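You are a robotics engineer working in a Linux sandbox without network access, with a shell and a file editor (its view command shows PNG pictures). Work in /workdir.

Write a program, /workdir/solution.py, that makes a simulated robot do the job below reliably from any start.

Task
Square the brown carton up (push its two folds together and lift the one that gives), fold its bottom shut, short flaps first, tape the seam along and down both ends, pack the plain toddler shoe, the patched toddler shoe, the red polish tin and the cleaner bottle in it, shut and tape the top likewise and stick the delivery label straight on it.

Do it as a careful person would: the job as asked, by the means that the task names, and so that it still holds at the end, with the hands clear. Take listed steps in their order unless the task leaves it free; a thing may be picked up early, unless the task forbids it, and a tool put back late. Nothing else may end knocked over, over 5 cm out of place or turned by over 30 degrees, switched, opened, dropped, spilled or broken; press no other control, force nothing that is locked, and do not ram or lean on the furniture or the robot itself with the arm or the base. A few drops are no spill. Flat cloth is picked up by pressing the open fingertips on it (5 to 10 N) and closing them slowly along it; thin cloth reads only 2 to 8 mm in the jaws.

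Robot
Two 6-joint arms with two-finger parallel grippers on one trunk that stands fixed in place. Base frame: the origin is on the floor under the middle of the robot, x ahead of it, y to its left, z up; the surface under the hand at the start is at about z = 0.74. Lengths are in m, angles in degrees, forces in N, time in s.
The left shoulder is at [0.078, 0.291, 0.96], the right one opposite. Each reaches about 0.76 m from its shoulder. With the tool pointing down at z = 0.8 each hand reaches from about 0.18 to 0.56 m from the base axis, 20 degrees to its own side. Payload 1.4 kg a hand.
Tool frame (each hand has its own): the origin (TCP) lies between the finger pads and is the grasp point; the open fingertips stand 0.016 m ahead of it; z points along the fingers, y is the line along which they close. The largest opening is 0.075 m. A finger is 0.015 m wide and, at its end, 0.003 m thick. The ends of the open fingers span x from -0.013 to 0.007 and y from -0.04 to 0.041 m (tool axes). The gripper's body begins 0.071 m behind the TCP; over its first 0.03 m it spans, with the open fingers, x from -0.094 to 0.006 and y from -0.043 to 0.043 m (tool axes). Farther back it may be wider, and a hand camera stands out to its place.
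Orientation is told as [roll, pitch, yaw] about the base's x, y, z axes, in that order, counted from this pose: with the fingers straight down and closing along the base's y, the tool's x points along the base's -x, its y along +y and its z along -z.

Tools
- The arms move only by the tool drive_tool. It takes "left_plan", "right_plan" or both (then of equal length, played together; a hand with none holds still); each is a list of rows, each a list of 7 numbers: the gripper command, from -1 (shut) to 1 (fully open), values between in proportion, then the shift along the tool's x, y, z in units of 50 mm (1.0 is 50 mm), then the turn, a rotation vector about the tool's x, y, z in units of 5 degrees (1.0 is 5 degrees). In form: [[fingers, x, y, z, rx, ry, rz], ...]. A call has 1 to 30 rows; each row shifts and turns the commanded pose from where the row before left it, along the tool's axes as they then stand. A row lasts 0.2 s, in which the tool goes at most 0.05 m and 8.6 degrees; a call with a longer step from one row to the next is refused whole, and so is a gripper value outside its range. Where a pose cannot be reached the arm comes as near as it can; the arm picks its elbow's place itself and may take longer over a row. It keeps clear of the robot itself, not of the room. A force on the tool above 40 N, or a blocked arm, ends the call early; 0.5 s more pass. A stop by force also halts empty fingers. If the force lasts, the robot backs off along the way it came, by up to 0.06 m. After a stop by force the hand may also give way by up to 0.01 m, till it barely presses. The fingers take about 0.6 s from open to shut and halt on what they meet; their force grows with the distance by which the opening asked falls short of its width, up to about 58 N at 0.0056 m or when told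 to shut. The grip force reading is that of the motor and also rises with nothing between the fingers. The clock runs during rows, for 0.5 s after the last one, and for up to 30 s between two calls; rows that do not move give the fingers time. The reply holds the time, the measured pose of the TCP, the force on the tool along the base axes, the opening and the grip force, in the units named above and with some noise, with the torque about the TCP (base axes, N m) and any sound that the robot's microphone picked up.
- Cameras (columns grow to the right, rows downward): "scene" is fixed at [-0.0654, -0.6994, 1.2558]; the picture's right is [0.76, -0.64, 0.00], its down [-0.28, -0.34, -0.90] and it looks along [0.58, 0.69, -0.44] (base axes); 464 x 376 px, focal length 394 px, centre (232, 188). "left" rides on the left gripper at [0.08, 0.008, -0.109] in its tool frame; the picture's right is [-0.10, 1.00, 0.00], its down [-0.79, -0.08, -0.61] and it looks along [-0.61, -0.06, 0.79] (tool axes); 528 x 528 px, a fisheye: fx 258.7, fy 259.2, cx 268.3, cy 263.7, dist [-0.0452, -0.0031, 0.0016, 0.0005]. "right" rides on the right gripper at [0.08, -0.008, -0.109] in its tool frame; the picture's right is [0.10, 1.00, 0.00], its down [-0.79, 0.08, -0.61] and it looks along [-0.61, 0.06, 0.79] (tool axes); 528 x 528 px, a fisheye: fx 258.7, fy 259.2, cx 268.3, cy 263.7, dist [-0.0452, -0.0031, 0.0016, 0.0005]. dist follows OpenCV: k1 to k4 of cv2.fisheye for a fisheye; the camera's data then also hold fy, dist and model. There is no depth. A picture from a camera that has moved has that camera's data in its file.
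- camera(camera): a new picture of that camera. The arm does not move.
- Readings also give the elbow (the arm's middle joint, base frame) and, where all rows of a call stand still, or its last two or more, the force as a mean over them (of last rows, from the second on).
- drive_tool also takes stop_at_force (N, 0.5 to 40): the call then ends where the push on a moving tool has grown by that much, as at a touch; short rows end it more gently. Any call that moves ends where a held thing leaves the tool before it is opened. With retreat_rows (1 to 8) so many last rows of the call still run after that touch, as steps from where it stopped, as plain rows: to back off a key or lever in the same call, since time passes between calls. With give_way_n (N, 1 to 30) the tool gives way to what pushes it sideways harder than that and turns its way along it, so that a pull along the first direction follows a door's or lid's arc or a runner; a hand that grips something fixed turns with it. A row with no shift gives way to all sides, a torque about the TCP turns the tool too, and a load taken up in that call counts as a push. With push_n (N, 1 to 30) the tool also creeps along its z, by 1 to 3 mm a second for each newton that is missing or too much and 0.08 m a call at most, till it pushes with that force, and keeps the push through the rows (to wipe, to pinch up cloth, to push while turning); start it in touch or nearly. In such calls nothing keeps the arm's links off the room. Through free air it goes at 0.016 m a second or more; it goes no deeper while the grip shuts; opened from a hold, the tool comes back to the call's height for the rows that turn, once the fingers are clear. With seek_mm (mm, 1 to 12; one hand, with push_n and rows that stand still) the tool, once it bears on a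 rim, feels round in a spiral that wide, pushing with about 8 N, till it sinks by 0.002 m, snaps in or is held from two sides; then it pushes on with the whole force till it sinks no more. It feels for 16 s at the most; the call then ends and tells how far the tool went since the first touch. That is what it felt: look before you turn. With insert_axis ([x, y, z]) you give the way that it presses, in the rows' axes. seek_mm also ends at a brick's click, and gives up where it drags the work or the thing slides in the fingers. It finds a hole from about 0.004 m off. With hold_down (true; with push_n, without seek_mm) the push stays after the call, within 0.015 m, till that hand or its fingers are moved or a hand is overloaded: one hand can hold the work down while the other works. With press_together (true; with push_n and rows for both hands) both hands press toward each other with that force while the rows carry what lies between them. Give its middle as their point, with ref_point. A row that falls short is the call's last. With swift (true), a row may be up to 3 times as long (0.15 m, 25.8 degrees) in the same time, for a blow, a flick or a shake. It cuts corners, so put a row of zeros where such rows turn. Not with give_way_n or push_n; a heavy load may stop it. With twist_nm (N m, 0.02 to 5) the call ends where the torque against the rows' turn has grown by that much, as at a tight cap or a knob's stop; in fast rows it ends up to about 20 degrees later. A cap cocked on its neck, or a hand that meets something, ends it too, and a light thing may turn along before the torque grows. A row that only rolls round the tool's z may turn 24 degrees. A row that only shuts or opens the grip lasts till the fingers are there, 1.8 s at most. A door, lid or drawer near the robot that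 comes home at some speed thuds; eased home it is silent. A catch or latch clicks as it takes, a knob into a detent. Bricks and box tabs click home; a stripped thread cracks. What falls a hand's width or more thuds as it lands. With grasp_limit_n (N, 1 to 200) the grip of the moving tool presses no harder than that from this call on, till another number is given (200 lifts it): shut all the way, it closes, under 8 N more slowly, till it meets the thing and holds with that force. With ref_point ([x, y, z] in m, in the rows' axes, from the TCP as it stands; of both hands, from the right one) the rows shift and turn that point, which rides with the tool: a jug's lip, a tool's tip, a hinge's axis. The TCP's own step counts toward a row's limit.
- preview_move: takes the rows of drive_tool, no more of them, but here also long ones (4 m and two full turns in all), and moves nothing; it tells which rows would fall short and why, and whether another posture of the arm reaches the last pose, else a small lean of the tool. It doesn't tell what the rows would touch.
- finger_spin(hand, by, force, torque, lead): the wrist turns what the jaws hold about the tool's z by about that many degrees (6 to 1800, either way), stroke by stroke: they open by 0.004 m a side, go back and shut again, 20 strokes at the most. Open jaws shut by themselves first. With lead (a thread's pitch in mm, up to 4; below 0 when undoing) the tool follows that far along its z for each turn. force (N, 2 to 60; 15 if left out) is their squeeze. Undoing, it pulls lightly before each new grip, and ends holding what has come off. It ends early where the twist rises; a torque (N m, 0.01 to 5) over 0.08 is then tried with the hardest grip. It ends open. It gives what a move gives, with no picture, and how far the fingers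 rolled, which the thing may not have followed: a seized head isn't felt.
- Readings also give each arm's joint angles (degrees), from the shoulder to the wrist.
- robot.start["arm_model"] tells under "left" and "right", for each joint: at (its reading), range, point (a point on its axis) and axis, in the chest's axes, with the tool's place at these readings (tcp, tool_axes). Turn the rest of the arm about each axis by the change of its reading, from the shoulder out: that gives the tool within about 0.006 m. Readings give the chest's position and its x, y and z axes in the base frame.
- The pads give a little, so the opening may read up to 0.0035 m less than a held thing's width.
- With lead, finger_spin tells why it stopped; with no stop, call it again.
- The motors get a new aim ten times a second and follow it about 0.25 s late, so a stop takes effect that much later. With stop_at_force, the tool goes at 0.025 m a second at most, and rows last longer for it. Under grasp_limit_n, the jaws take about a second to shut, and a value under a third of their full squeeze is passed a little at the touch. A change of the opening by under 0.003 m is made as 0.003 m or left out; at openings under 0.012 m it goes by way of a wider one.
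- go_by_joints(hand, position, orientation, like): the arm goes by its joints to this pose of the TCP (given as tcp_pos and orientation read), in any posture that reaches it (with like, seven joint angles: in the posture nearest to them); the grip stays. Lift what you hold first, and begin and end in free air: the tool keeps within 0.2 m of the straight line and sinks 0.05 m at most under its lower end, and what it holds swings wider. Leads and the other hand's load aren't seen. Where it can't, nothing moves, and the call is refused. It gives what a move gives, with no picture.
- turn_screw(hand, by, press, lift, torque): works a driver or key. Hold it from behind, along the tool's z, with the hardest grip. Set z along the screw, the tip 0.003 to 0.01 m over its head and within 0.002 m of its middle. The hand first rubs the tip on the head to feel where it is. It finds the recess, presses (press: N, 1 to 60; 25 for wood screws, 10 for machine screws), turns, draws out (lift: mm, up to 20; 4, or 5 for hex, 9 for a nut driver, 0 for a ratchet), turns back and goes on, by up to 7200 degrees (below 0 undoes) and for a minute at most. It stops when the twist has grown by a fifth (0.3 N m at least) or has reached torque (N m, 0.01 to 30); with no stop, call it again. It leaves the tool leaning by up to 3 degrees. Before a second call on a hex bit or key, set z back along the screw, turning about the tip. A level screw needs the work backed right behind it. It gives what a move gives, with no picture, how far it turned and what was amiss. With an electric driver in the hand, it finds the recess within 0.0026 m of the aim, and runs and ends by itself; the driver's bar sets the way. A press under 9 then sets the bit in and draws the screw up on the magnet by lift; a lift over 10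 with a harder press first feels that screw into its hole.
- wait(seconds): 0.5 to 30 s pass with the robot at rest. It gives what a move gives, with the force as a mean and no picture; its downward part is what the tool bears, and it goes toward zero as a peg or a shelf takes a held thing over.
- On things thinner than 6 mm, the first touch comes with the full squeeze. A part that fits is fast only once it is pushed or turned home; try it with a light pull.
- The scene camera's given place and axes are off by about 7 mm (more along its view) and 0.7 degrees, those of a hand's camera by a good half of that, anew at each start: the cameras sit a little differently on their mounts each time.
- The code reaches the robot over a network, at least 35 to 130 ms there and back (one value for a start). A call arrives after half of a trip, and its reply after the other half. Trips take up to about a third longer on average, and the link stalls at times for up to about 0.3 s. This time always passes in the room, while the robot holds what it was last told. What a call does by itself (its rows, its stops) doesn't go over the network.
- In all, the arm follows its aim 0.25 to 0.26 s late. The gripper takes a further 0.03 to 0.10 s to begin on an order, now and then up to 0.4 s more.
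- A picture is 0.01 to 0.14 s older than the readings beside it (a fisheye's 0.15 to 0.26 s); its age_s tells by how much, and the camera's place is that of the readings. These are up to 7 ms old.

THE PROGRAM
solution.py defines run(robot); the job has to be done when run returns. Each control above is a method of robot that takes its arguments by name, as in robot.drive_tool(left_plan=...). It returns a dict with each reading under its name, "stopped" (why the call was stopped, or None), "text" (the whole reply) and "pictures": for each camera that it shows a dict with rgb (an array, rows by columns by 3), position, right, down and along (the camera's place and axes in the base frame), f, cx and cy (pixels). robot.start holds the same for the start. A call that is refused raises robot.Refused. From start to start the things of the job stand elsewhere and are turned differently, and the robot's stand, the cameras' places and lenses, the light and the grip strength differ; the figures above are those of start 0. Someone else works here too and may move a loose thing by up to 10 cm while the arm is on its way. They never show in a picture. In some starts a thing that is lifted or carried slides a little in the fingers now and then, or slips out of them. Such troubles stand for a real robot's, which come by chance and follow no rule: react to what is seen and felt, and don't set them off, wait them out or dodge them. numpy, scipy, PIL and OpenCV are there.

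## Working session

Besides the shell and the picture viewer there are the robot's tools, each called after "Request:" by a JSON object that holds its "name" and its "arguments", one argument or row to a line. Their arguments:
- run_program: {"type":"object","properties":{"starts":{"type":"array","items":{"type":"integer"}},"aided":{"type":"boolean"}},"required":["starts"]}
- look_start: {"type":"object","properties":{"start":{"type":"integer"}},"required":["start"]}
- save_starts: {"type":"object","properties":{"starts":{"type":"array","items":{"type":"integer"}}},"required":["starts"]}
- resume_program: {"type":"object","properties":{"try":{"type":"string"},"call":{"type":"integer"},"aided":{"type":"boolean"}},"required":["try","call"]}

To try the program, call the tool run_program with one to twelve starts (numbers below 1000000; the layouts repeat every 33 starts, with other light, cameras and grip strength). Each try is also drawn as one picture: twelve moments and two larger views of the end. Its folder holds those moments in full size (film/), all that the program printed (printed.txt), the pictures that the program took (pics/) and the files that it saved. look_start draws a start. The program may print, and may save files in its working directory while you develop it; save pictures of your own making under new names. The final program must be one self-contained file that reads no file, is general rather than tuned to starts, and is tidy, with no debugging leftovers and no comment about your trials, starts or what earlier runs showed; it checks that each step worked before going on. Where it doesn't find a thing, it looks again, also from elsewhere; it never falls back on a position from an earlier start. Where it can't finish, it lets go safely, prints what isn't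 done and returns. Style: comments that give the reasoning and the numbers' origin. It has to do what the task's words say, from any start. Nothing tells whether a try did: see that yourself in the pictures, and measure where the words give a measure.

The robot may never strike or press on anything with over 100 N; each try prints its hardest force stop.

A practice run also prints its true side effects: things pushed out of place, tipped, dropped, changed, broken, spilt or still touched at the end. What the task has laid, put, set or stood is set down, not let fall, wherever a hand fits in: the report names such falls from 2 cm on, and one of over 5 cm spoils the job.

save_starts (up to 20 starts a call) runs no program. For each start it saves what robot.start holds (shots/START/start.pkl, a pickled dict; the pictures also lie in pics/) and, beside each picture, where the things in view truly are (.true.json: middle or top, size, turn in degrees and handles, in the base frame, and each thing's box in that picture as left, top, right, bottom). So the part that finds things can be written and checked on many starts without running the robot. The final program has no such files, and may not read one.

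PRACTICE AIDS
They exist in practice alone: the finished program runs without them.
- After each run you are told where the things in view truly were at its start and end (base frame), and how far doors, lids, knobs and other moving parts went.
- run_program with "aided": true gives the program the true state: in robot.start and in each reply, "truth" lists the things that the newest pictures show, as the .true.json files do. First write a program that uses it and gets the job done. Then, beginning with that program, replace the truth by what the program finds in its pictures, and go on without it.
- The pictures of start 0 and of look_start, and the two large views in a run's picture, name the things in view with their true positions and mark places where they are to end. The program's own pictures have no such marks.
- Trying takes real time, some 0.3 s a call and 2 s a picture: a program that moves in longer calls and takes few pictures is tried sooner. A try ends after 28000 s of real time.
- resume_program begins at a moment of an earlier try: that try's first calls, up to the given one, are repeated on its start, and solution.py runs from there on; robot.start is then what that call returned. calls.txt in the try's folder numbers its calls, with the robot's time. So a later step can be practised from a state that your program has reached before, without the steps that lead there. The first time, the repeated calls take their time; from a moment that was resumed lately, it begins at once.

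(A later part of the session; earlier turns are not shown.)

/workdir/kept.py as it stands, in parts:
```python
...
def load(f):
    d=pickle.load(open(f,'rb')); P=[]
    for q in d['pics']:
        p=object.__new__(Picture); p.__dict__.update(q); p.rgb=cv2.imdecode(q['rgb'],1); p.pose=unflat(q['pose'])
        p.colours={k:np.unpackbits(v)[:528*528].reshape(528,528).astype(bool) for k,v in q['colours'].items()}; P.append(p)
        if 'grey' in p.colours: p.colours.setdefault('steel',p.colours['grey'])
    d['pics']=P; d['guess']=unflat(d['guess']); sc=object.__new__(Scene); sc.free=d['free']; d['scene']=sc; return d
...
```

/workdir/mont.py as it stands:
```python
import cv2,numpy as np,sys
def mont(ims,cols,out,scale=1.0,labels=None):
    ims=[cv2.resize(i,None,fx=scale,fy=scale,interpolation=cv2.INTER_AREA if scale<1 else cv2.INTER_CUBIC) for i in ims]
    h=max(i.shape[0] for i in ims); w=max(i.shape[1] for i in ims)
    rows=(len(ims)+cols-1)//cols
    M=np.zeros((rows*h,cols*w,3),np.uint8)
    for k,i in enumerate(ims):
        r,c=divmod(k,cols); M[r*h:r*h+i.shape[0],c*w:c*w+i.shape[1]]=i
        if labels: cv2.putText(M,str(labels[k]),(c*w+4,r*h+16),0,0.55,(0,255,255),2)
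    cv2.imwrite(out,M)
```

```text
truly, parts that move: brown carton left bottom flap turns from 90 (shut) to 0 (open) degrees: 0 at the start, 0 to 153.4 on the way, 89.7 at the end; brown carton front bottom flap turns from 90 (shut) to 0 (open) degrees: 0 at the start, -2.3 to 90.3 on the way, 90 at the end; brown carton left wall turns from 90 (shut) to 0 (open) degrees: 2 at the start, 2 to 135 on the way, 92.1 at the end; brown carton back bottom flap turns from 90 (shut) to 0 (open) degrees: 0 at the start, -9.9 to 90.3 on the way, 90 at the end; brown carton left top flap turns from 90 (shut) to 0 (open) degrees: 0 at the start, 0 to 146.6 on the way, 90 at the end; brown carton front top flap turns from 90 (shut) to 0 (open) degrees: 0 at the start, -10.3 to 90.3 on the way, 90.2 at the end; brown carton right bottom flap turns from 90 (shut) to 0 (open) degrees: -0 at the start, -0 to 144.5 on the way, 89.7 at the end; brown carton back wall turns from 90 (shut) to 0 (open) degrees: 178 at the start, 45 to 178 on the way, 87.9 at the end

start 436: the program ran to its end; ended at 1331 s after 690 calls; force stops 0; side effects: none; picture: runs/154_start436/film.png
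truly, at the start (base frame, m): brown carton middle [0.341, -0.132, 0.742], turned -103.0 degrees; plain toddler shoe middle [0.297, 0.27, 0.761], turned -32.0 degrees; brown carton inside top [0.292, -0.121, 0.828], turned -103.0 degrees; patched toddler shoe middle [0.231, 0.091, 0.761], turned 64.0 degrees; red polish tin middle [0.562, 0.112, 0.752], turned 117.0 degrees; cleaner bottle middle [0.456, 0.102, 0.784], turned -172.0 degrees; delivery label middle [0.43, 0.252, 0.815], turned -107.0 degrees; brown carton left bottom flap middle [0.256, -0.077, 0.749], turned to 0.0 degrees (shut 90.0, open 0.0); brown carton front bottom flap middle [0.244, -0.111, 0.742], turned to 0.0 degrees (shut 90.0, open 0.0); brown carton left wall middle [0.349, -0.098, 0.749], turned to 2.0 degrees (shut 90.0, open 0.0); label feeder middle [0.455, 0.245, 0.777], turned -107.0 degrees; brown carton left top flap middle [0.441, -0.119, 0.749], turned to 0.0 degrees (shut 90.0, open 0.0); brown carton back bottom flap middle [0.207, -0.276, 0.752], turned to 0.0 degrees (shut 90.0, open 0.0); brown carton front top flap middle [0.437, -0.154, 0.742], turned to 0.0 degrees (shut 90.0, open 0.0); brown carton back wall middle [0.304, -0.298, 0.752], turned to 178.0 degrees (shut 90.0, open 0.0); brown carton right bottom flap middle [0.203, -0.312, 0.745], turned to -0.0 degrees (shut 90.0, open 0.0)
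truly, at the end (base frame, m): brown carton middle [0.486, -0.057, 0.797], turned -49.0 degrees; delivery label middle [0.384, -0.136, 0.855], turned -139.0 degrees; brown carton back top flap middle [0.383, -0.138, 0.853], turned to 90.2 degrees (shut 90.0, open 0.0); brown carton right top flap middle [0.471, -0.17, 0.847], turned to 92.5 degrees (shut 90.0, open 0.0); label feeder middle [0.455, 0.245, 0.777], turned -107.0 degrees; brown carton back wall middle [0.35, -0.166, 0.797], turned to 87.9 degrees (shut 90.0, open 0.0); brown carton right wall middle [0.498, -0.204, 0.797], turned to 92.1 degrees (shut 90.0, open 0.0); brown carton front top flap middle [0.453, -0.086, 0.853], turned to 90.2 degrees (shut 90.0, open 0.0); red tape gun middle [0.448, -0.489, 0.769], turned 9.0 degrees
truly, parts that move: brown carton left bottom flap turns from 90 (shut) to 0 (open) degrees: 0 at the start, 0 to 153.9 on the way, 89.7 at the end; brown carton front bottom flap turns from 90 (shut) to 0 (open) degrees: 0 at the start, -2 to 90.3 on the way, 90 at the end; brown carton left wall turns from 90 (shut) to 0 (open) degrees: 2 at the start, 2 to 135 on the way, 92.1 at the end; brown carton left top flap turns from 90 (shut) to 0 (open) degrees: 0 at the start, 0 to 144.2 on the way, 90 at the end; brown carton back bottom flap turns from 90 (shut) to 0 (open) degrees: 0 at the start, -10.1 to 90.4 on the way, 90 at the end; brown carton front top flap turns from 90 (shut) to 0 (open) degrees: 0 at the start, -11.5 to 90.3 on the way, 90.2 at the end; brown carton back wall turns from 90 (shut) to 0 (open) degrees: 178 at the start, 45 to 178 on the way, 87.9 at the end; brown carton right bottom flap turns from 90 (shut) to 0 (open) degrees: -0 at the start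, -0 to 148.2 on the way, 89.7 at the end

start 437: the program ran to its end; ended at 1428 s after 748 calls; force stops 1, the hardest at 40 N; side effects: none; picture: runs/154_start437/film.png
truly, at the start (base frame, m): plain toddler shoe middle [0.439, 0.116, 0.761], turned 84.0 degrees; brown carton inside top [0.451, -0.216, 0.828], turned -85.0 degrees; patched toddler shoe middle [0.449, -0.005, 0.761], turned 106.0 degrees; red polish tin middle [0.44, 0.25, 0.752], turned 178.0 degrees; cleaner bottle middle [0.695, -0.108, 0.784], turned 86.0 degrees; delivery label middle [0.642, 0.147, 0.815], turned -90.0 degrees; brown carton left bottom flap middle [0.403, -0.185, 0.749], turned to 0.0 degrees (shut 90.0, open 0.0); brown carton front bottom flap middle [0.402, -0.22, 0.742], turned to 0.0 degrees (shut 90.0, open 0.0); brown carton left wall middle [0.497, -0.176, 0.749], turned to 2.0 degrees (shut 90.0, open 0.0); brown carton back bottom flap middle [0.418, -0.389, 0.752], turned to 0.0 degrees (shut 90.0, open 0.0); brown carton right bottom flap middle [0.425, -0.424, 0.745], turned to -0.0 degrees (shut 90.0, open 0.0); brown carton left top flap middle [0.592, -0.167, 0.749], turned to 0.0 degrees (shut 90.0, open 0.0); brown carton back wall middle [0.516, -0.38, 0.752], turned to 178.0 degrees (shut 90.0, open 0.0); brown carton front top flap middle [0.599, -0.202, 0.742], turned to 0.0 degrees (shut 90.0, open 0.0); brown carton right wall middle [0.52, -0.415, 0.745], turned to 2.0 degrees (shut 90.0, open 0.0)
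truly, at the end (base frame, m): brown carton middle [0.482, -0.057, 0.797], turned -47.0 degrees; delivery label middle [0.382, -0.139, 0.855], turned -137.0 degrees; brown carton back top flap middle [0.382, -0.14, 0.853], turned to 90.2 degrees (shut 90.0, open 0.0); brown carton right top flap middle [0.47, -0.17, 0.847], turned to 92.3 degrees (shut 90.0, open 0.0); brown carton back wall middle [0.35, -0.17, 0.797], turned to 87.9 degrees (shut 90.0, open 0.0); brown carton right wall middle [0.498, -0.203, 0.797], turned to 92.1 degrees (shut 90.0, open 0.0); brown carton front top flap middle [0.45, -0.086, 0.853], turned to 90.2 degrees (shut 90.0, open 0.0); brown carton left top flap middle [0.361, -0.056, 0.849], turned to 90.0 degrees (shut 90.0, open 0.0)
truly, parts that move: brown carton left bottom flap turns from 90 (shut) to 0 (open) degrees: 0 at the start, 0 to 154.3 on the way, 89.7 at the end; brown carton front bottom flap turns from 90 (shut) to 0 (open) degrees: 0 at the start, -2.1 to 90.3 on the way, 90 at the end; brown carton left wall turns from 90 (shut) to 0 (open) degrees: 2 at the start, 2 to 135 on the way, 92.1 at the end; brown carton back bottom flap turns from 90 (shut) to 0 (open) degrees: 0 at the start, -10.2 to 90.4 on the way, 90 at the end; brown carton right bottom flap turns from 90 (shut) to 0 (open) degrees: -0 at the start, -0 to 148.4 on the way, 89.7 at the end; brown carton left top flap turns from 90 (shut) to 0 (open) degrees: 0 at the start, 0 to 144.7 on the way, 90 at the end; brown carton back wall turns from 90 (shut) to 0 (open) degrees: 178 at the start, 45 to 178 on the way, 87.9 at the end; brown carton front top flap turns from 90 (shut) to 0 (open) degrees: 0 at the start, -11 to 90.3 on the way, 90.2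 at the end
Trying to pack the plain shoe: a move was stopped: stopped in row 4 (right hand): the held thing left the tool; the commanded pose is now the measured one

start 438: the program ran to its end; ended at 1258 s after 680 calls; force stops 0; side effects: none; picture: runs/154_start438/film.png
truly, at the start (base frame, m): brown carton middle [0.437, -0.041, 0.742], turned -88.0 degrees; plain toddler shoe middle [0.451, 0.336, 0.761], turned -3.0 degrees; brown carton inside top [0.388, -0.042, 0.828], turned -88.0 degrees; patched toddler shoe middle [0.395, 0.17, 0.761], turned -102.0 degrees; red polish tin middle [0.725, 0.22, 0.752], turned 131.0 degrees; cleaner bottle middle [0.557, 0.181, 0.784], turned 89.0 degrees; delivery label middle [0.543, 0.321, 0.815], turned -83.0 degrees; brown carton left bottom flap middle [0.341, -0.008, 0.749], turned to 0.0 degrees (shut 90.0, open 0.0); brown carton front bottom flap middle [0.339, -0.043, 0.742], turned to 0.0 degrees (shut 90.0, open 0.0); brown carton left wall middle [0.436, -0.006, 0.749], turned to 2.0 degrees (shut 90.0, open 0.0); brown carton back bottom flap middle [0.343, -0.213, 0.752], turned to 0.0 degrees (shut 90.0, open 0.0); brown carton right bottom flap middle [0.348, -0.248, 0.745], turned to -0.0 degrees (shut 90.0, open 0.0); brown carton back wall middle [0.442, -0.21, 0.752], turned to 178.0 degrees (shut 90.0, open 0.0); label feeder middle [0.569, 0.324, 0.777], turned -83.0 degrees; brown carton left top flap middle [0.531, -0.003, 0.749], turned to 0.0 degrees (shut 90.0, open 0.0); brown carton front top flap middle [0.536, -0.038, 0.742], turned to 0.0 degrees (shut 90.0, open 0.0)
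truly, at the end (base frame, m): brown carton middle [0.499, -0.048, 0.797], turned -48.0 degrees; delivery label middle [0.401, -0.129, 0.855], turned -136.0 degrees; brown carton back top flap middle [0.398, -0.131, 0.853], turned to 90.3 degrees (shut 90.0, open 0.0); brown carton right top flap middle [0.487, -0.161, 0.848], turned to 91.4 degrees (shut 90.0, open 0.0); brown carton back wall middle [0.366, -0.16, 0.797], turned to 87.9 degrees (shut 90.0, open 0.0); brown carton right wall middle [0.514, -0.194, 0.797], turned to 92.1 degrees (shut 90.0, open 0.0); brown carton front top flap middle [0.467, -0.077, 0.853], turned to 90.2 degrees (shut 90.0, open 0.0); label feeder middle [0.569, 0.324, 0.777], turned -83.0 degrees
truly, parts that move: brown carton left bottom flap turns from 90 (shut) to 0 (open) degrees: 0 at the start, 0 to 153.9 on the way, 89.7 at the end; brown carton front bottom flap turns from 90 (shut) to 0 (open) degrees: 0 at the start, -2.2 to 90.3 on the way, 90 at the end; brown carton left wall turns from 90 (shut) to 0 (open) degrees: 2 at the start, 2 to 135 on the way, 92.1 at the end; brown carton back bottom flap turns from 90 (shut) to 0 (open) degrees: 0 at the start, -10 to 90.4 on the way, 90 at the end; brown carton right bottom flap turns from 90 (shut) to 0 (open) degrees: -0 at the start, -0 to 145.2 on the way, 89.7 at the end; brown carton back wall turns from 90 (shut) to 0 (open) degrees: 178 at the start, 45 to 178 on the way, 87.9 at the end; brown carton left top flap turns from 90 (shut) to 0 (open) degrees: 0 at the start, 0 to 144.6 on the way, 90 at the end; brown carton front top flap turns from 90 (shut) to 0 (open) degrees: 0 at the start, -10.5 to 90.3 on the way, 90.2 at the end

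start 439: the program ran to its end; ended at 1367 s after 709 calls; force stops 0; side effects: none; picture: runs/154_start439/film.png
truly, at the start (base frame, m): brown carton middle [0.383, -0.115, 0.742], turned -93.0 degrees; plain toddler shoe middle [0.375, 0.256, 0.761], turned 65.0 degrees; brown carton inside top [0.334, -0.113, 0.828], turned -93.0 degrees; patched toddler shoe middle [0.353, 0.08, 0.761], turned -116.0 degrees; red polish tin middle [0.59, 0.047, 0.752], turned -175.0 degrees; cleaner bottle middle [0.519, 0.032, 0.784], turned 79.0 degrees; delivery label middle [0.575, 0.168, 0.815], turned -99.0 degrees; brown carton left bottom flap middle [0.29, -0.075, 0.749], turned to 0.0 degrees (shut 90.0, open 0.0); brown carton front bottom flap middle [0.285, -0.11, 0.742], turned to 0.0 degrees (shut 90.0, open 0.0); brown carton left wall middle [0.385, -0.08, 0.749], turned to 2.0 degrees (shut 90.0, open 0.0); brown carton back bottom flap middle [0.275, -0.28, 0.752], turned to 0.0 degrees (shut 90.0, open 0.0); brown carton back wall middle [0.374, -0.285, 0.752], turned to 178.0 degrees (shut 90.0, open 0.0); brown carton left top flap middle [0.48, -0.085, 0.749], turned to 0.0 degrees (shut 90.0, open 0.0); brown carton right bottom flap middle [0.277, -0.315, 0.745], turned to -0.0 degrees (shut 90.0, open 0.0); brown carton front top flap middle [0.482, -0.121, 0.742], turned to 0.0 degrees (shut 90.0, open 0.0); brown carton right wall middle [0.372, -0.32, 0.745], turned to 2.0 degrees (shut 90.0, open 0.0)
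truly, at the end (base frame, m): brown carton middle [0.491, -0.055, 0.797], turned -50.0 degrees; delivery label middle [0.39, -0.136, 0.855], turned -140.0 degrees; brown carton back top flap middle [0.388, -0.135, 0.853], turned to 90.2 degrees (shut 90.0, open 0.0); brown carton right top flap middle [0.475, -0.168, 0.847], turned to 92.8 degrees (shut 90.0, open 0.0); brown carton back wall middle [0.355, -0.163, 0.797], turned to 87.9 degrees (shut 90.0, open 0.0); brown carton right wall middle [0.502, -0.202, 0.797], turned to 92.1 degrees (shut 90.0, open 0.0); brown carton front top flap middle [0.458, -0.083, 0.853], turned to 90.2 degrees (shut 90.0, open 0.0)
truly, parts that move: brown carton left bottom flap turns from 90 (shut) to 0 (open) degrees: 0 at the start, 0 to 156 on the way, 89.7 at the end; brown carton front bottom flap turns from 90 (shut) to 0 (open) degrees: 0 at the start, -2 to 90.3 on the way, 90 at the end; brown carton left wall turns from 90 (shut) to 0 (open) degrees: 2 at the start, 2 to 135 on the way, 92.1 at the end; brown carton back bottom flap turns from 90 (shut) to 0 (open) degrees: 0 at the start, -9.9 to 90.3 on the way, 90 at the end; brown carton back wall turns from 90 (shut) to 0 (open) degrees: 178 at the start, 45 to 178 on the way, 87.9 at the end; brown carton left top flap turns from 90 (shut) to 0 (open) degrees: 0 at the start, 0 to 145.3 on the way, 90 at the end; brown carton right bottom flap turns from 90 (shut) to 0 (open) degrees: -0 at the start, -0 to 147.7 on the way, 89.7 at the end; brown carton front top flap turns from 90 (shut) to 0 (open) degrees: 0 at the start, -11 to 90.3 on the way, 90.2 at the end

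start 440: the program ran to its end; ended at 1342 s after 711 calls; force stops 0; side effects: none; picture: runs/154_start440/film.png
truly, at the start (base frame, m): plain toddler shoe middle [0.418, 0.232, 0.761], turned -57.0 degrees; brown carton inside top [0.435, -0.189, 0.828], turned -104.0 degrees; patched toddler shoe middle [0.401, 0.076, 0.761], turned -87.0 degrees; red polish tin middle [0.701, 0.037, 0.752], turned 1.0 degrees; cleaner bottle middle [0.57, -0.019, 0.784], turned 56.0 degrees; delivery label middle [0.579, 0.157, 0.815], turned -68.0 degrees; brown carton left bottom flap middle [0.4, -0.145, 0.749], turned to 0.0 degrees (shut 90.0, open 0.0); brown carton front bottom flap middle [0.388, -0.178, 0.742], turned to 0.0 degrees (shut 90.0, open 0.0); brown carton back bottom flap middle [0.348, -0.343, 0.752], turned to 0.0 degrees (shut 90.0, open 0.0); brown carton left wall middle [0.492, -0.167, 0.749], turned to 2.0 degrees (shut 90.0, open 0.0); brown carton right bottom flap middle [0.343, -0.378, 0.745], turned to -0.0 degrees (shut 90.0, open 0.0); brown carton back wall middle [0.444, -0.366, 0.752], turned to 178.0 degrees (shut 90.0, open 0.0); brown carton right wall middle [0.436, -0.4, 0.745], turned to 2.0 degrees (shut 90.0, open 0.0); brown carton left top flap middle [0.584, -0.189, 0.749], turned to 0.0 degrees (shut 90.0, open 0.0); brown carton front top flap middle [0.58, -0.224, 0.742], turned to 0.0 degrees (shut 90.0, open 0.0); label feeder middle [0.603, 0.166, 0.777], turned -68.0 degrees
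truly, at the end (base frame, m): brown carton middle [0.499, -0.056, 0.797], turned -49.0 degrees; delivery label middle [0.397, -0.136, 0.855], turned -139.0 degrees; brown carton back top flap middle [0.396, -0.137, 0.853], turned to 90.2 degrees (shut 90.0, open 0.0); brown carton right top flap middle [0.484, -0.169, 0.847], turned to 93.1 degrees (shut 90.0, open 0.0); brown carton back wall middle [0.364, -0.165, 0.797], turned to 87.9 degrees (shut 90.0, open 0.0); brown carton front top flap middle [0.466, -0.084, 0.853], turned to 90.3 degrees (shut 90.0, open 0.0); brown carton right wall middle [0.511, -0.202, 0.797], turned to 92.1 degrees (shut 90.0, open 0.0); brown carton left top flap middle [0.378, -0.052, 0.849], turned to 90.0 degrees (shut 90.0, open 0.0)
truly, parts that move: brown carton left bottom flap turns from 90 (shut) to 0 (open) degrees: 0 at the start, 0 to 153.3 on the way, 89.7 at the end; brown carton front bottom flap turns from 90 (shut) to 0 (open) degrees: 0 at the start, -1.8 to 90.3 on the way, 90 at the end; brown carton back bottom flap turns from 90 (shut) to 0 (open) degrees: 0 at the start, -10.4 to 90.3 on the way, 90 at the end; brown carton left wall turns from 90 (shut) to 0 (open) degrees: 2 at the start, 2 to 135 on the way, 92.1 at the end; brown carton right bottom flap turns from 90 (shut) to 0 (open) degrees: -0 at the start, -0 to 144.5 on the way, 89.7 at the end; brown carton back wall turns from 90 (shut) to 0 (open) degrees: 178 at the start, 45 to 178 on the way, 87.9 at the end; brown carton right wall turns from 90 (shut) to 0 (open) degrees: 2 at the start, 2 to 135 on the way, 92.1 at the end; brown carton left top flap turns from 90 (shut) to 0 (open) degrees: 0 at the start, 0 to 144.9 on the way, 90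 at the end
```

```bash
cd /workdir && ls runs/154_start432 runs/154_start432/film && ls runs/154_start432/pics | wc -l && ls runs/154_start432/pics | tail -30 && head -5 runs/154_start432/calls.txt | cut -c1-200; cat show.py | head -30
```

```text
runs/154_start432:
calls.txt
film
film.png
pics
printed.txt
solution.py

runs/154_start432/film:
00_0s.png
01_38s.png
02_103s.png
03_148s.png
04_215s.png
05_349s.png
06_486s.png
07_750s.png
08_878s.png
09_1026s.png
10_1263s.png
11_1423s.png
228
691_right.json
691_right.png
718_right.json
718_right.png
721_right.json
721_right.png
724_right.json
724_right.png
729_right.json
729_right.png
738_right.json
738_right.png
781_right.json
781_right.png
784_right.json
784_right.png
788_left.json
788_left.png
792_left.json
792_left.png
805_right.json
805_right.png
827_right.json
827_right.png
830_right.json
830_right.png
836_right.json
836_right.png
848_right.json
848_right.png
1 1.0 s wait
2 1.1 s camera
3 2.1 s wait
4 2.2 s camera
5 4.0 s drive_tool
import sys,glob,os
from mont import *
# show.py run [pattern|indices...] 
run=sorted(glob.glob('runs/*'+sys.argv[1]+'*'))[-1] if sys.argv[1]!='-' else max(glob.glob('runs/*'),key=os.path.getmtime)
fs=[f for f in sorted(glob.glob(run+'/pics/*.png')) if not os.path.basename(f).startswith('000')]
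a=sys.argv[2:]
cols=int(a[0]) if a else 4; sc=float(a[1]) if len(a)>1 else 0.8
if len(a)>2:
    if a[2] in('scene','left','right'): fs=[f for f in fs if a[2] in f]; a=a[1:]
    if len(a)>2: fs=eval('fs['+a[2]+']') if ':' in a[2] else [fs[int(i)] for i in a[2].split(',')]
print(run,len(fs))
mont([cv2.imread(f) for f in fs],cols,'v/m1.png',sc,[os.path.basename(f)[:-4] for f in fs])
```

```bash
cd /workdir && python3 - <<'E'
import cv2,numpy as np,glob
T=[]
for r in sorted(glob.glob('runs/154_start*')):
    im=cv2.imread(r+'/film.png')[600:1000,73:567]
    im=cv2.resize(im,None,fx=0.85,fy=0.85,interpolation=cv2.INTER_AREA)
    cv2.putText(im,r[-3:],(5,25),0,0.9,(0,0,255),2); T.append(im)
cv2.imwrite('v/m1.png',np.vstack([np.hstack(T[i:i+4]) for i in range(0,12,4)]))
E
```

```text
(no output)
```

View /workdir/v/m1.png

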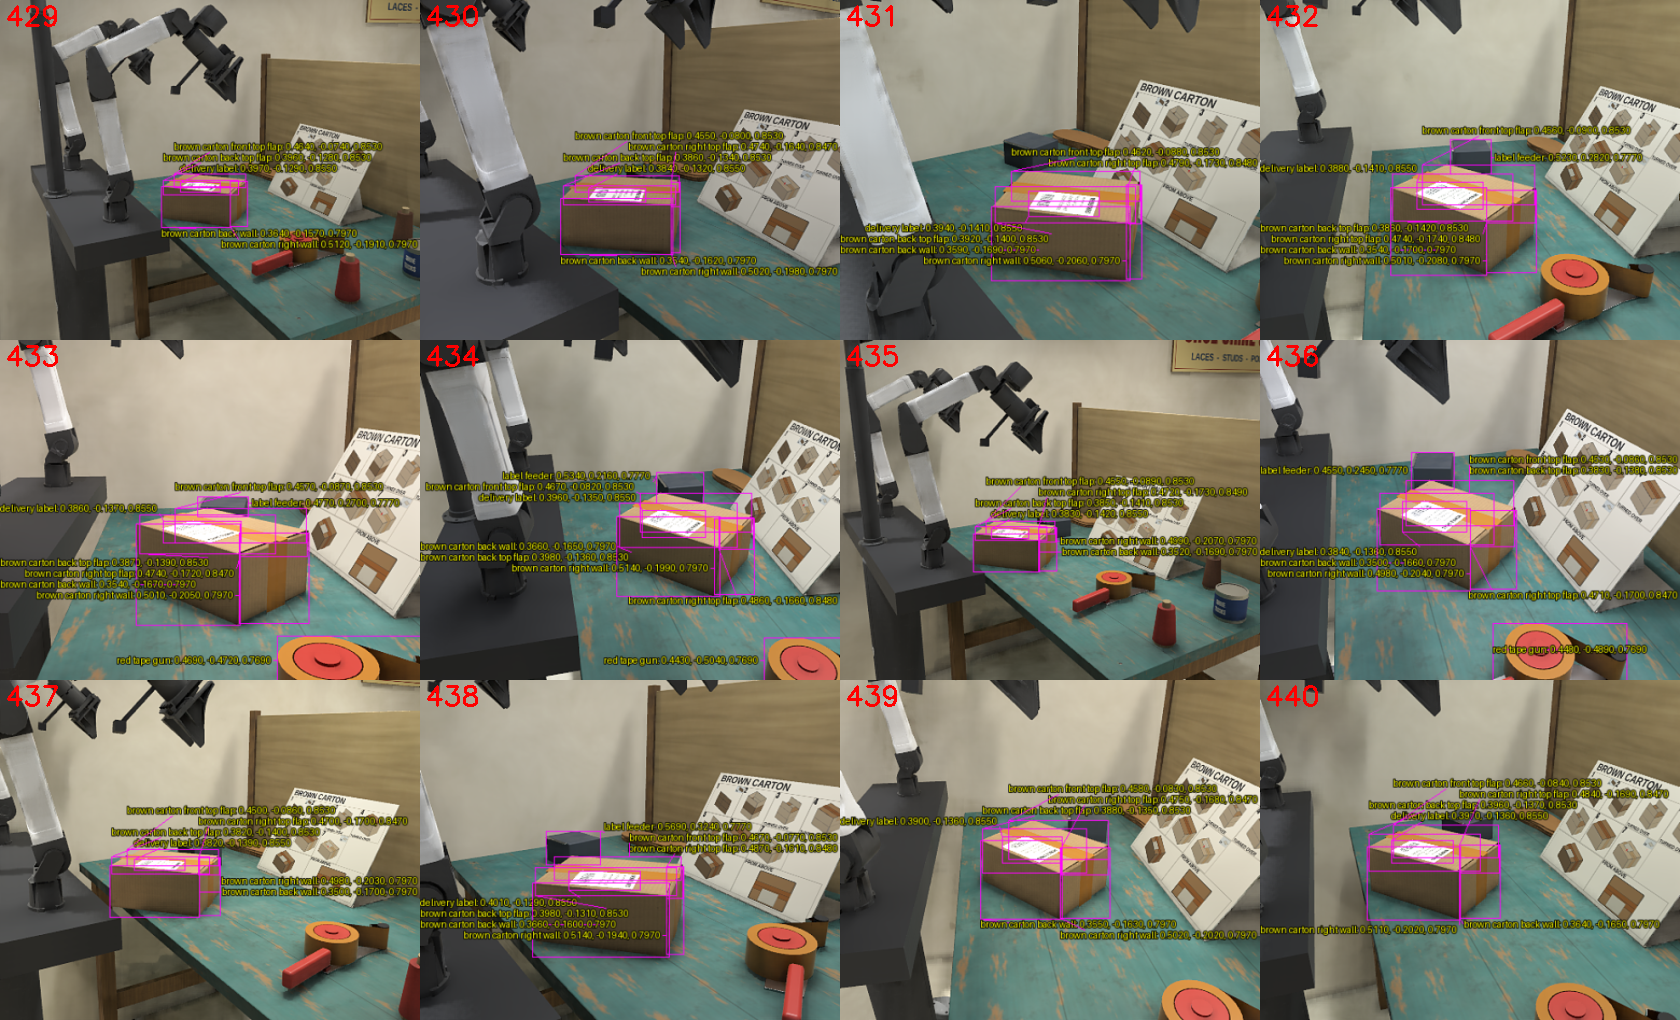

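```bash
cd /workdir && python3 - <<'E'
import json,glob,numpy as np,os
r='runs/154_start429'
T={int(l.split()[0]):l.split()[1] for l in open(r+'/calls.txt') if l.split()[0].isdigit()}
for f in sorted(glob.glob(r+'/pics/*_right.json')):
    j=json.load(open(f)); print(os.path.basename(f)[:3],np.round(j['position'],2),np.round(j['along'],2),end=' | ')
E
cat tops.py | head -40
```

```text
000 [ 0.23 -0.15  1.11] [ 0.62  0.06 -0.79] | 004 [ 0.23 -0.15  1.11] [ 0.62  0.06 -0.79] | 044 [ 0.53 -0.3   0.96] [ 0.18  0.88 -0.44] | 048 [ 0.14 -0.61  0.96] [ 0.85  0.27 -0.45] | 051 [ 0.29 -0.55  1.  ] [ 0.83  0.21 -0.52] | 055 [ 0.48 -0.51  1.01] [ 0.12  0.29 -0.95] | 058 [ 0.16 -0.47  1.09] [ 0.64 -0.22 -0.74] | 062 [ 0.37 -0.15  1.01] [ 0.53  0.03 -0.85] | 066 [ 0.43 -0.1   0.99] [ 0.41 -0.79 -0.46] | 070 [ 0.22 -0.2   1.  ] [ 0.77 -0.38 -0.52] | 075 [ 0.37 -0.46  0.96] [ 0.7  -0.31 -0.64] | 081 [ 0.3  -0.6   0.94] [ 0.63  0.13 -0.77] | 119 [ 0.22 -0.27  1.11] [ 0.74  0.21 -0.64] | 132 [ 0.18 -0.29  1.11] [ 0.76  0.09 -0.64] | 165 [ 0.19 -0.26  1.06] [ 0.82  0.29 -0.49] | 169 [ 0.33 -0.43  1.05] [ 0.34  0.8  -0.49] | 183 [ 0.15 -0.27  1.11] [ 0.8   0.36 -0.48] | 187 [ 0.15 -0.42  0.98] [ 0.67  0.73 -0.11] | 208 [ 0.17 -0.26  1.11] [ 0.79  0.37 -0.48] | 211 [ 0.17 -0.41  0.98] [ 0.67  0.74 -0.1 ] | 226 [ 0.27 -0.31  1.11] [ 0.5   0.73 -0.47] | 229 [ 0.1  -0.28  1.09] [ 0.82  0.5  -0.29] | 256 [ 0.16 -0.25  1.12] [ 0.75  0.47 -0.48] | 259 [ 0.37 -0.36  1.06] [ 0.16  0.86 -0.49] | 263 [ 0.33 -0.54  0.96] [ 0.61 -0.47 -0.64] | 268 [ 0.44 -0.67  0.94] [-0.56 -0.2  -0.8 ] | 277 [ 0.51 -0.36  1.  ] [0.61 0.49 0.62] | 326 [ 0.21 -0.22  1.06] [ 0.76  0.44 -0.49] | 329 [ 0.38 -0.36  1.06] [ 0.18  0.86 -0.49] | 343 [ 0.18 -0.25  1.05] [ 0.78  0.4  -0.48] | 346 [ 0.34 -0.4   1.06] [ 0.24  0.84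 -0.49] | 360 [ 0.17 -0.4   1.06] [ 0.76  0.43 -0.48] | 363 [ 0.16 -0.19  1.07] [ 0.82 -0.27 -0.51] | 386 [ 0.16 -0.29  1.06] [ 0.87  0.09 -0.48] | 389 [ 0.26 -0.49  1.07] [ 0.52  0.7  -0.49] | 392 [ 0.36 -0.11  0.94] [ 0.48  0.4  -0.78] | 397 [ 0.31 -0.12  0.94] [ 0.6   0.24 -0.77] | 409 [ 0.41 -0.4   1.11] [ 0.23  0.66 -0.72] | 432 [ 0.16 -0.29  1.06] [ 0.87  0.09 -0.48] | 435 [ 0.26 -0.49  1.07] [ 0.52  0.7  -0.49] | 438 [ 0.36 -0.1   0.95] [ 0.47  0.4  -0.78] | 443 [ 0.31 -0.12  0.94] [ 0.58  0.27 -0.77] | 455 [ 0.42 -0.4   1.12] [ 0.04  0.64 -0.77] | 478 [ 0.16 -0.3   1.07] [ 0.87  0.09 -0.49] | 481 [ 0.26 -0.49  1.07] [ 0.52  0.7  -0.5 ] | 484 [ 0.34 -0.1   0.93] [ 0.46  0.41 -0.79] | 489 [ 0.28 -0.15  0.86] [ 0.77  0.58 -0.26] | 502 [ 0.39 -0.22  1.04] [ 0.22 -0.93 -0.3 ] | 524 [ 0.16 -0.3   1.07] [ 0.87  0.09 -0.49] | 527 [ 0.26 -0.49  1.07] [ 0.52  0.7  -0.5 ] | 531 [ 0.33 -0.12  1.02] [ 0.47  0.4  -0.79] | 536 [ 0.34 -0.06  0.97] [ 0.62  0.07 -0.78] | 547 [ 0.38 -0.2   1.14] [ 0.33 -0.56 -0.76] | 561 [ 0.2  -0.23  1.06] [ 0.74  0.46 -0.49] | 564 [ 0.37 -0.36  1.06] [ 0.16  0.86 -0.49] | 574 [ 0.21 -0.23  1.06] [ 0.75  0.45 -0.49] | 577 [ 0.38 -0.36  1.06] [ 0.17  0.86 -0.49] | 597 [ 0.21 -0.23  1.06] [ 0.74  0.46 -0.49] | 600 [ 0.38 -0.36  1.06] [ 0.16  0.86 -0.49] | 627 [ 0.28 -0.31  1.02] [ 0.5   0.72 -0.48] | 630 [ 0.13 -0.12  0.97] [ 0.94  0.11 -0.33] | 633 [ 0.34 -0.55  0.96] [ 0.6  -0.48 -0.64] | 638 [ 0.43 -0.67  0.94] [-0.56 -0.21 -0.8 ] | 647 [ 0.5  -0.36  0.91] [0.62 0.48 0.62] | 694 [ 0.21 -0.22  1.02] [ 0.75  0.45 -0.49] | 697 [ 0.38 -0.36  1.02] [ 0.16  0.86 -0.49] | 718 [ 0.3  -0.19  1.1 ] [ 0.63  0.36 -0.69] | 741 [ 0.3  -0.19  1.06] [ 0.62  0.37 -0.69] | 744 [ 0.34 -0.55  0.96] [ 0.6  -0.47 -0.64] | 749 [ 0.25 -0.73  0.94] [ 0.6   0.19 -0.78] |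 761 [ 0.37 -0.46  0.96] [ 0.7  -0.3  -0.64] | # tops.py run: the finished top of each start, seen from straight above (from the last label check), 0.8 mm a pixel
from kept import *
ims=[];L=[]
for r in sorted(glob.glob('runs/'+sys.argv[1]+'*')):
    fs=sorted(glob.glob(r+'/fit_*held_label.pkl'),key=lambda f:int(f.split('fit_')[1].split('_')[0]))
    if not fs: continue
    d=load(fs[-1]); top=d['guess']@Pose((0,0.043,0)); x,y=np.meshgrid(np.arange(-.15,.15,.0008),np.arange(.11,-.11,-.0008))
    p=d['pics'][-1]; im=p.sample(p.rgb,top.at(np.stack([x,y,0*x],-1)))[...,::-1].copy(); ims.append(im)
    piv=[l.split()[-2].strip(']') if l.split()[-2]!=']' else l.split()[-3] for l in open(r+'/log.txt') if 'gun in hand' in l]; L.append(r.split('start')[1]+' p'+piv[-1])
mont(ims,4,'v/m1.png',1,L)
```

```bash
cd /workdir && cat > audit.py <<'E'
# audit.py run: for final builds, montages of bottom tape / contents / top, chosen by the camera's pose
import json,glob,numpy as np,os,sys,cv2
A,B,C=[],[],[]
for r in sorted(glob.glob('runs/%s_start*'%sys.argv[1])):
    P=[(f[:-5]+'.png',np.array(j['position']),np.array(j['along'])) for f in sorted(glob.glob(r+'/pics/*_right.json'),key=lambda f:int(os.path.basename(f).split('_')[0])) for j in [json.load(open(f))]]
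    def like(p,a,dp=0.06,da=0.25): return [i for i,(f,q,b) in enumerate(P) if np.linalg.norm(q-p)<dp and np.linalg.norm(b-a)<da]
    def tile(i,box):
        im=cv2.imread(P[i][0]); im=im[box[1]:box[3],box[0]:box[2]].copy(); cv2.putText(im,r.split('start')[1]+' #'+os.path.basename(P[i][0]).split('_')[0],(5,22),0,0.7,(0,0,255),2); return im
    inside=[i for i,(f,q,b) in enumerate(P) if q[2]>1.1 and b[1]<-0.3 and b[2]<-0.65 and q[0]>0.3]
    held=[i for i,(f,q,b) in enumerate(P) if b[2]>0.5]
    first_pack=min(i for i,(f,q,b) in enumerate(P) if i>held[0] and np.linalg.norm(q[:2]-(0.26,-0.49))<0.08 and b[1]>0.5) if held else 0
    last_bottom=max(i for i in held if i<first_pack)
    after=[i for i in range(last_bottom+1,len(P)) if P[i][2][1]>0.75]
    A.append(tile(after[0],(84,130,444,430))); B.append(tile(inside[-1],(64,40,464,400)))
    top=like((0.3,-0.19,1.06),(0.62,0.37,-0.69),0.05); C.append(tile(top[-1],(64,60,464,400)))
for n,T in (('a',A),('b',B),('c',C)):
    T+= [np.zeros_like(T[0])]*(-len(T)%4)
    cv2.imwrite('v/au_%s.png'%n,np.vstack([np.hstack(T[i:i+4]) for i in range(0,len(T),4)]))
E
python3 audit.py 154
```

```text
Traceback (most recent call last):
  File "/workdir/audit.py", line 11, in <module>
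    first_pack=min(i for i,(f,q,b) in enumerate(P) if i>held[0] and np.linalg.norm(q[:2]-(0.26,-0.49))<0.08 and b[1]>0.5) if held else 0
               ~~~^^^^^^^^^^^^^^^^^^^^^^^^^^^^^^^^^^^^^^^^^^^^^^^^^^^^^^^^^^^^^^^^^^^^^^^^^^^^^^^^^^^^^^^^^^^^^^^^^^^^^^^
ValueError: min() iterable argument is empty
```

View /workdir/v/au_a.png

```text
The path /workdir/v/au_a.png does not exist. Please provide a valid path.
```

View /workdir/v/au_b.png

```text
The path /workdir/v/au_b.png does not exist. Please provide a valid path.
```

View /workdir/v/au_c.png

```text
The path /workdir/v/au_c.png does not exist. Please provide a valid path.
```

```bash
cd /workdir && python3 - <<'E'
s=open('audit.py').read()
a=s.index("    first_pack="); b=s.index("    after=")
s=s[:a]+"    last_bottom=max(i for i in held if i<inside[-1])\n"+s[b:]
open('audit.py','w').write(s)
E
python3 audit.py 154; ls -la v/au_*
```

```text
-rw-r--r-- 1 agent agent 1883406 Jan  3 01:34 v/au_a.png
-rw-r--r-- 1 agent agent 2688853 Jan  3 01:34 v/au_b.png
-rw-r--r-- 1 agent agent 2337740 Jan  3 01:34 v/au_c.png
```

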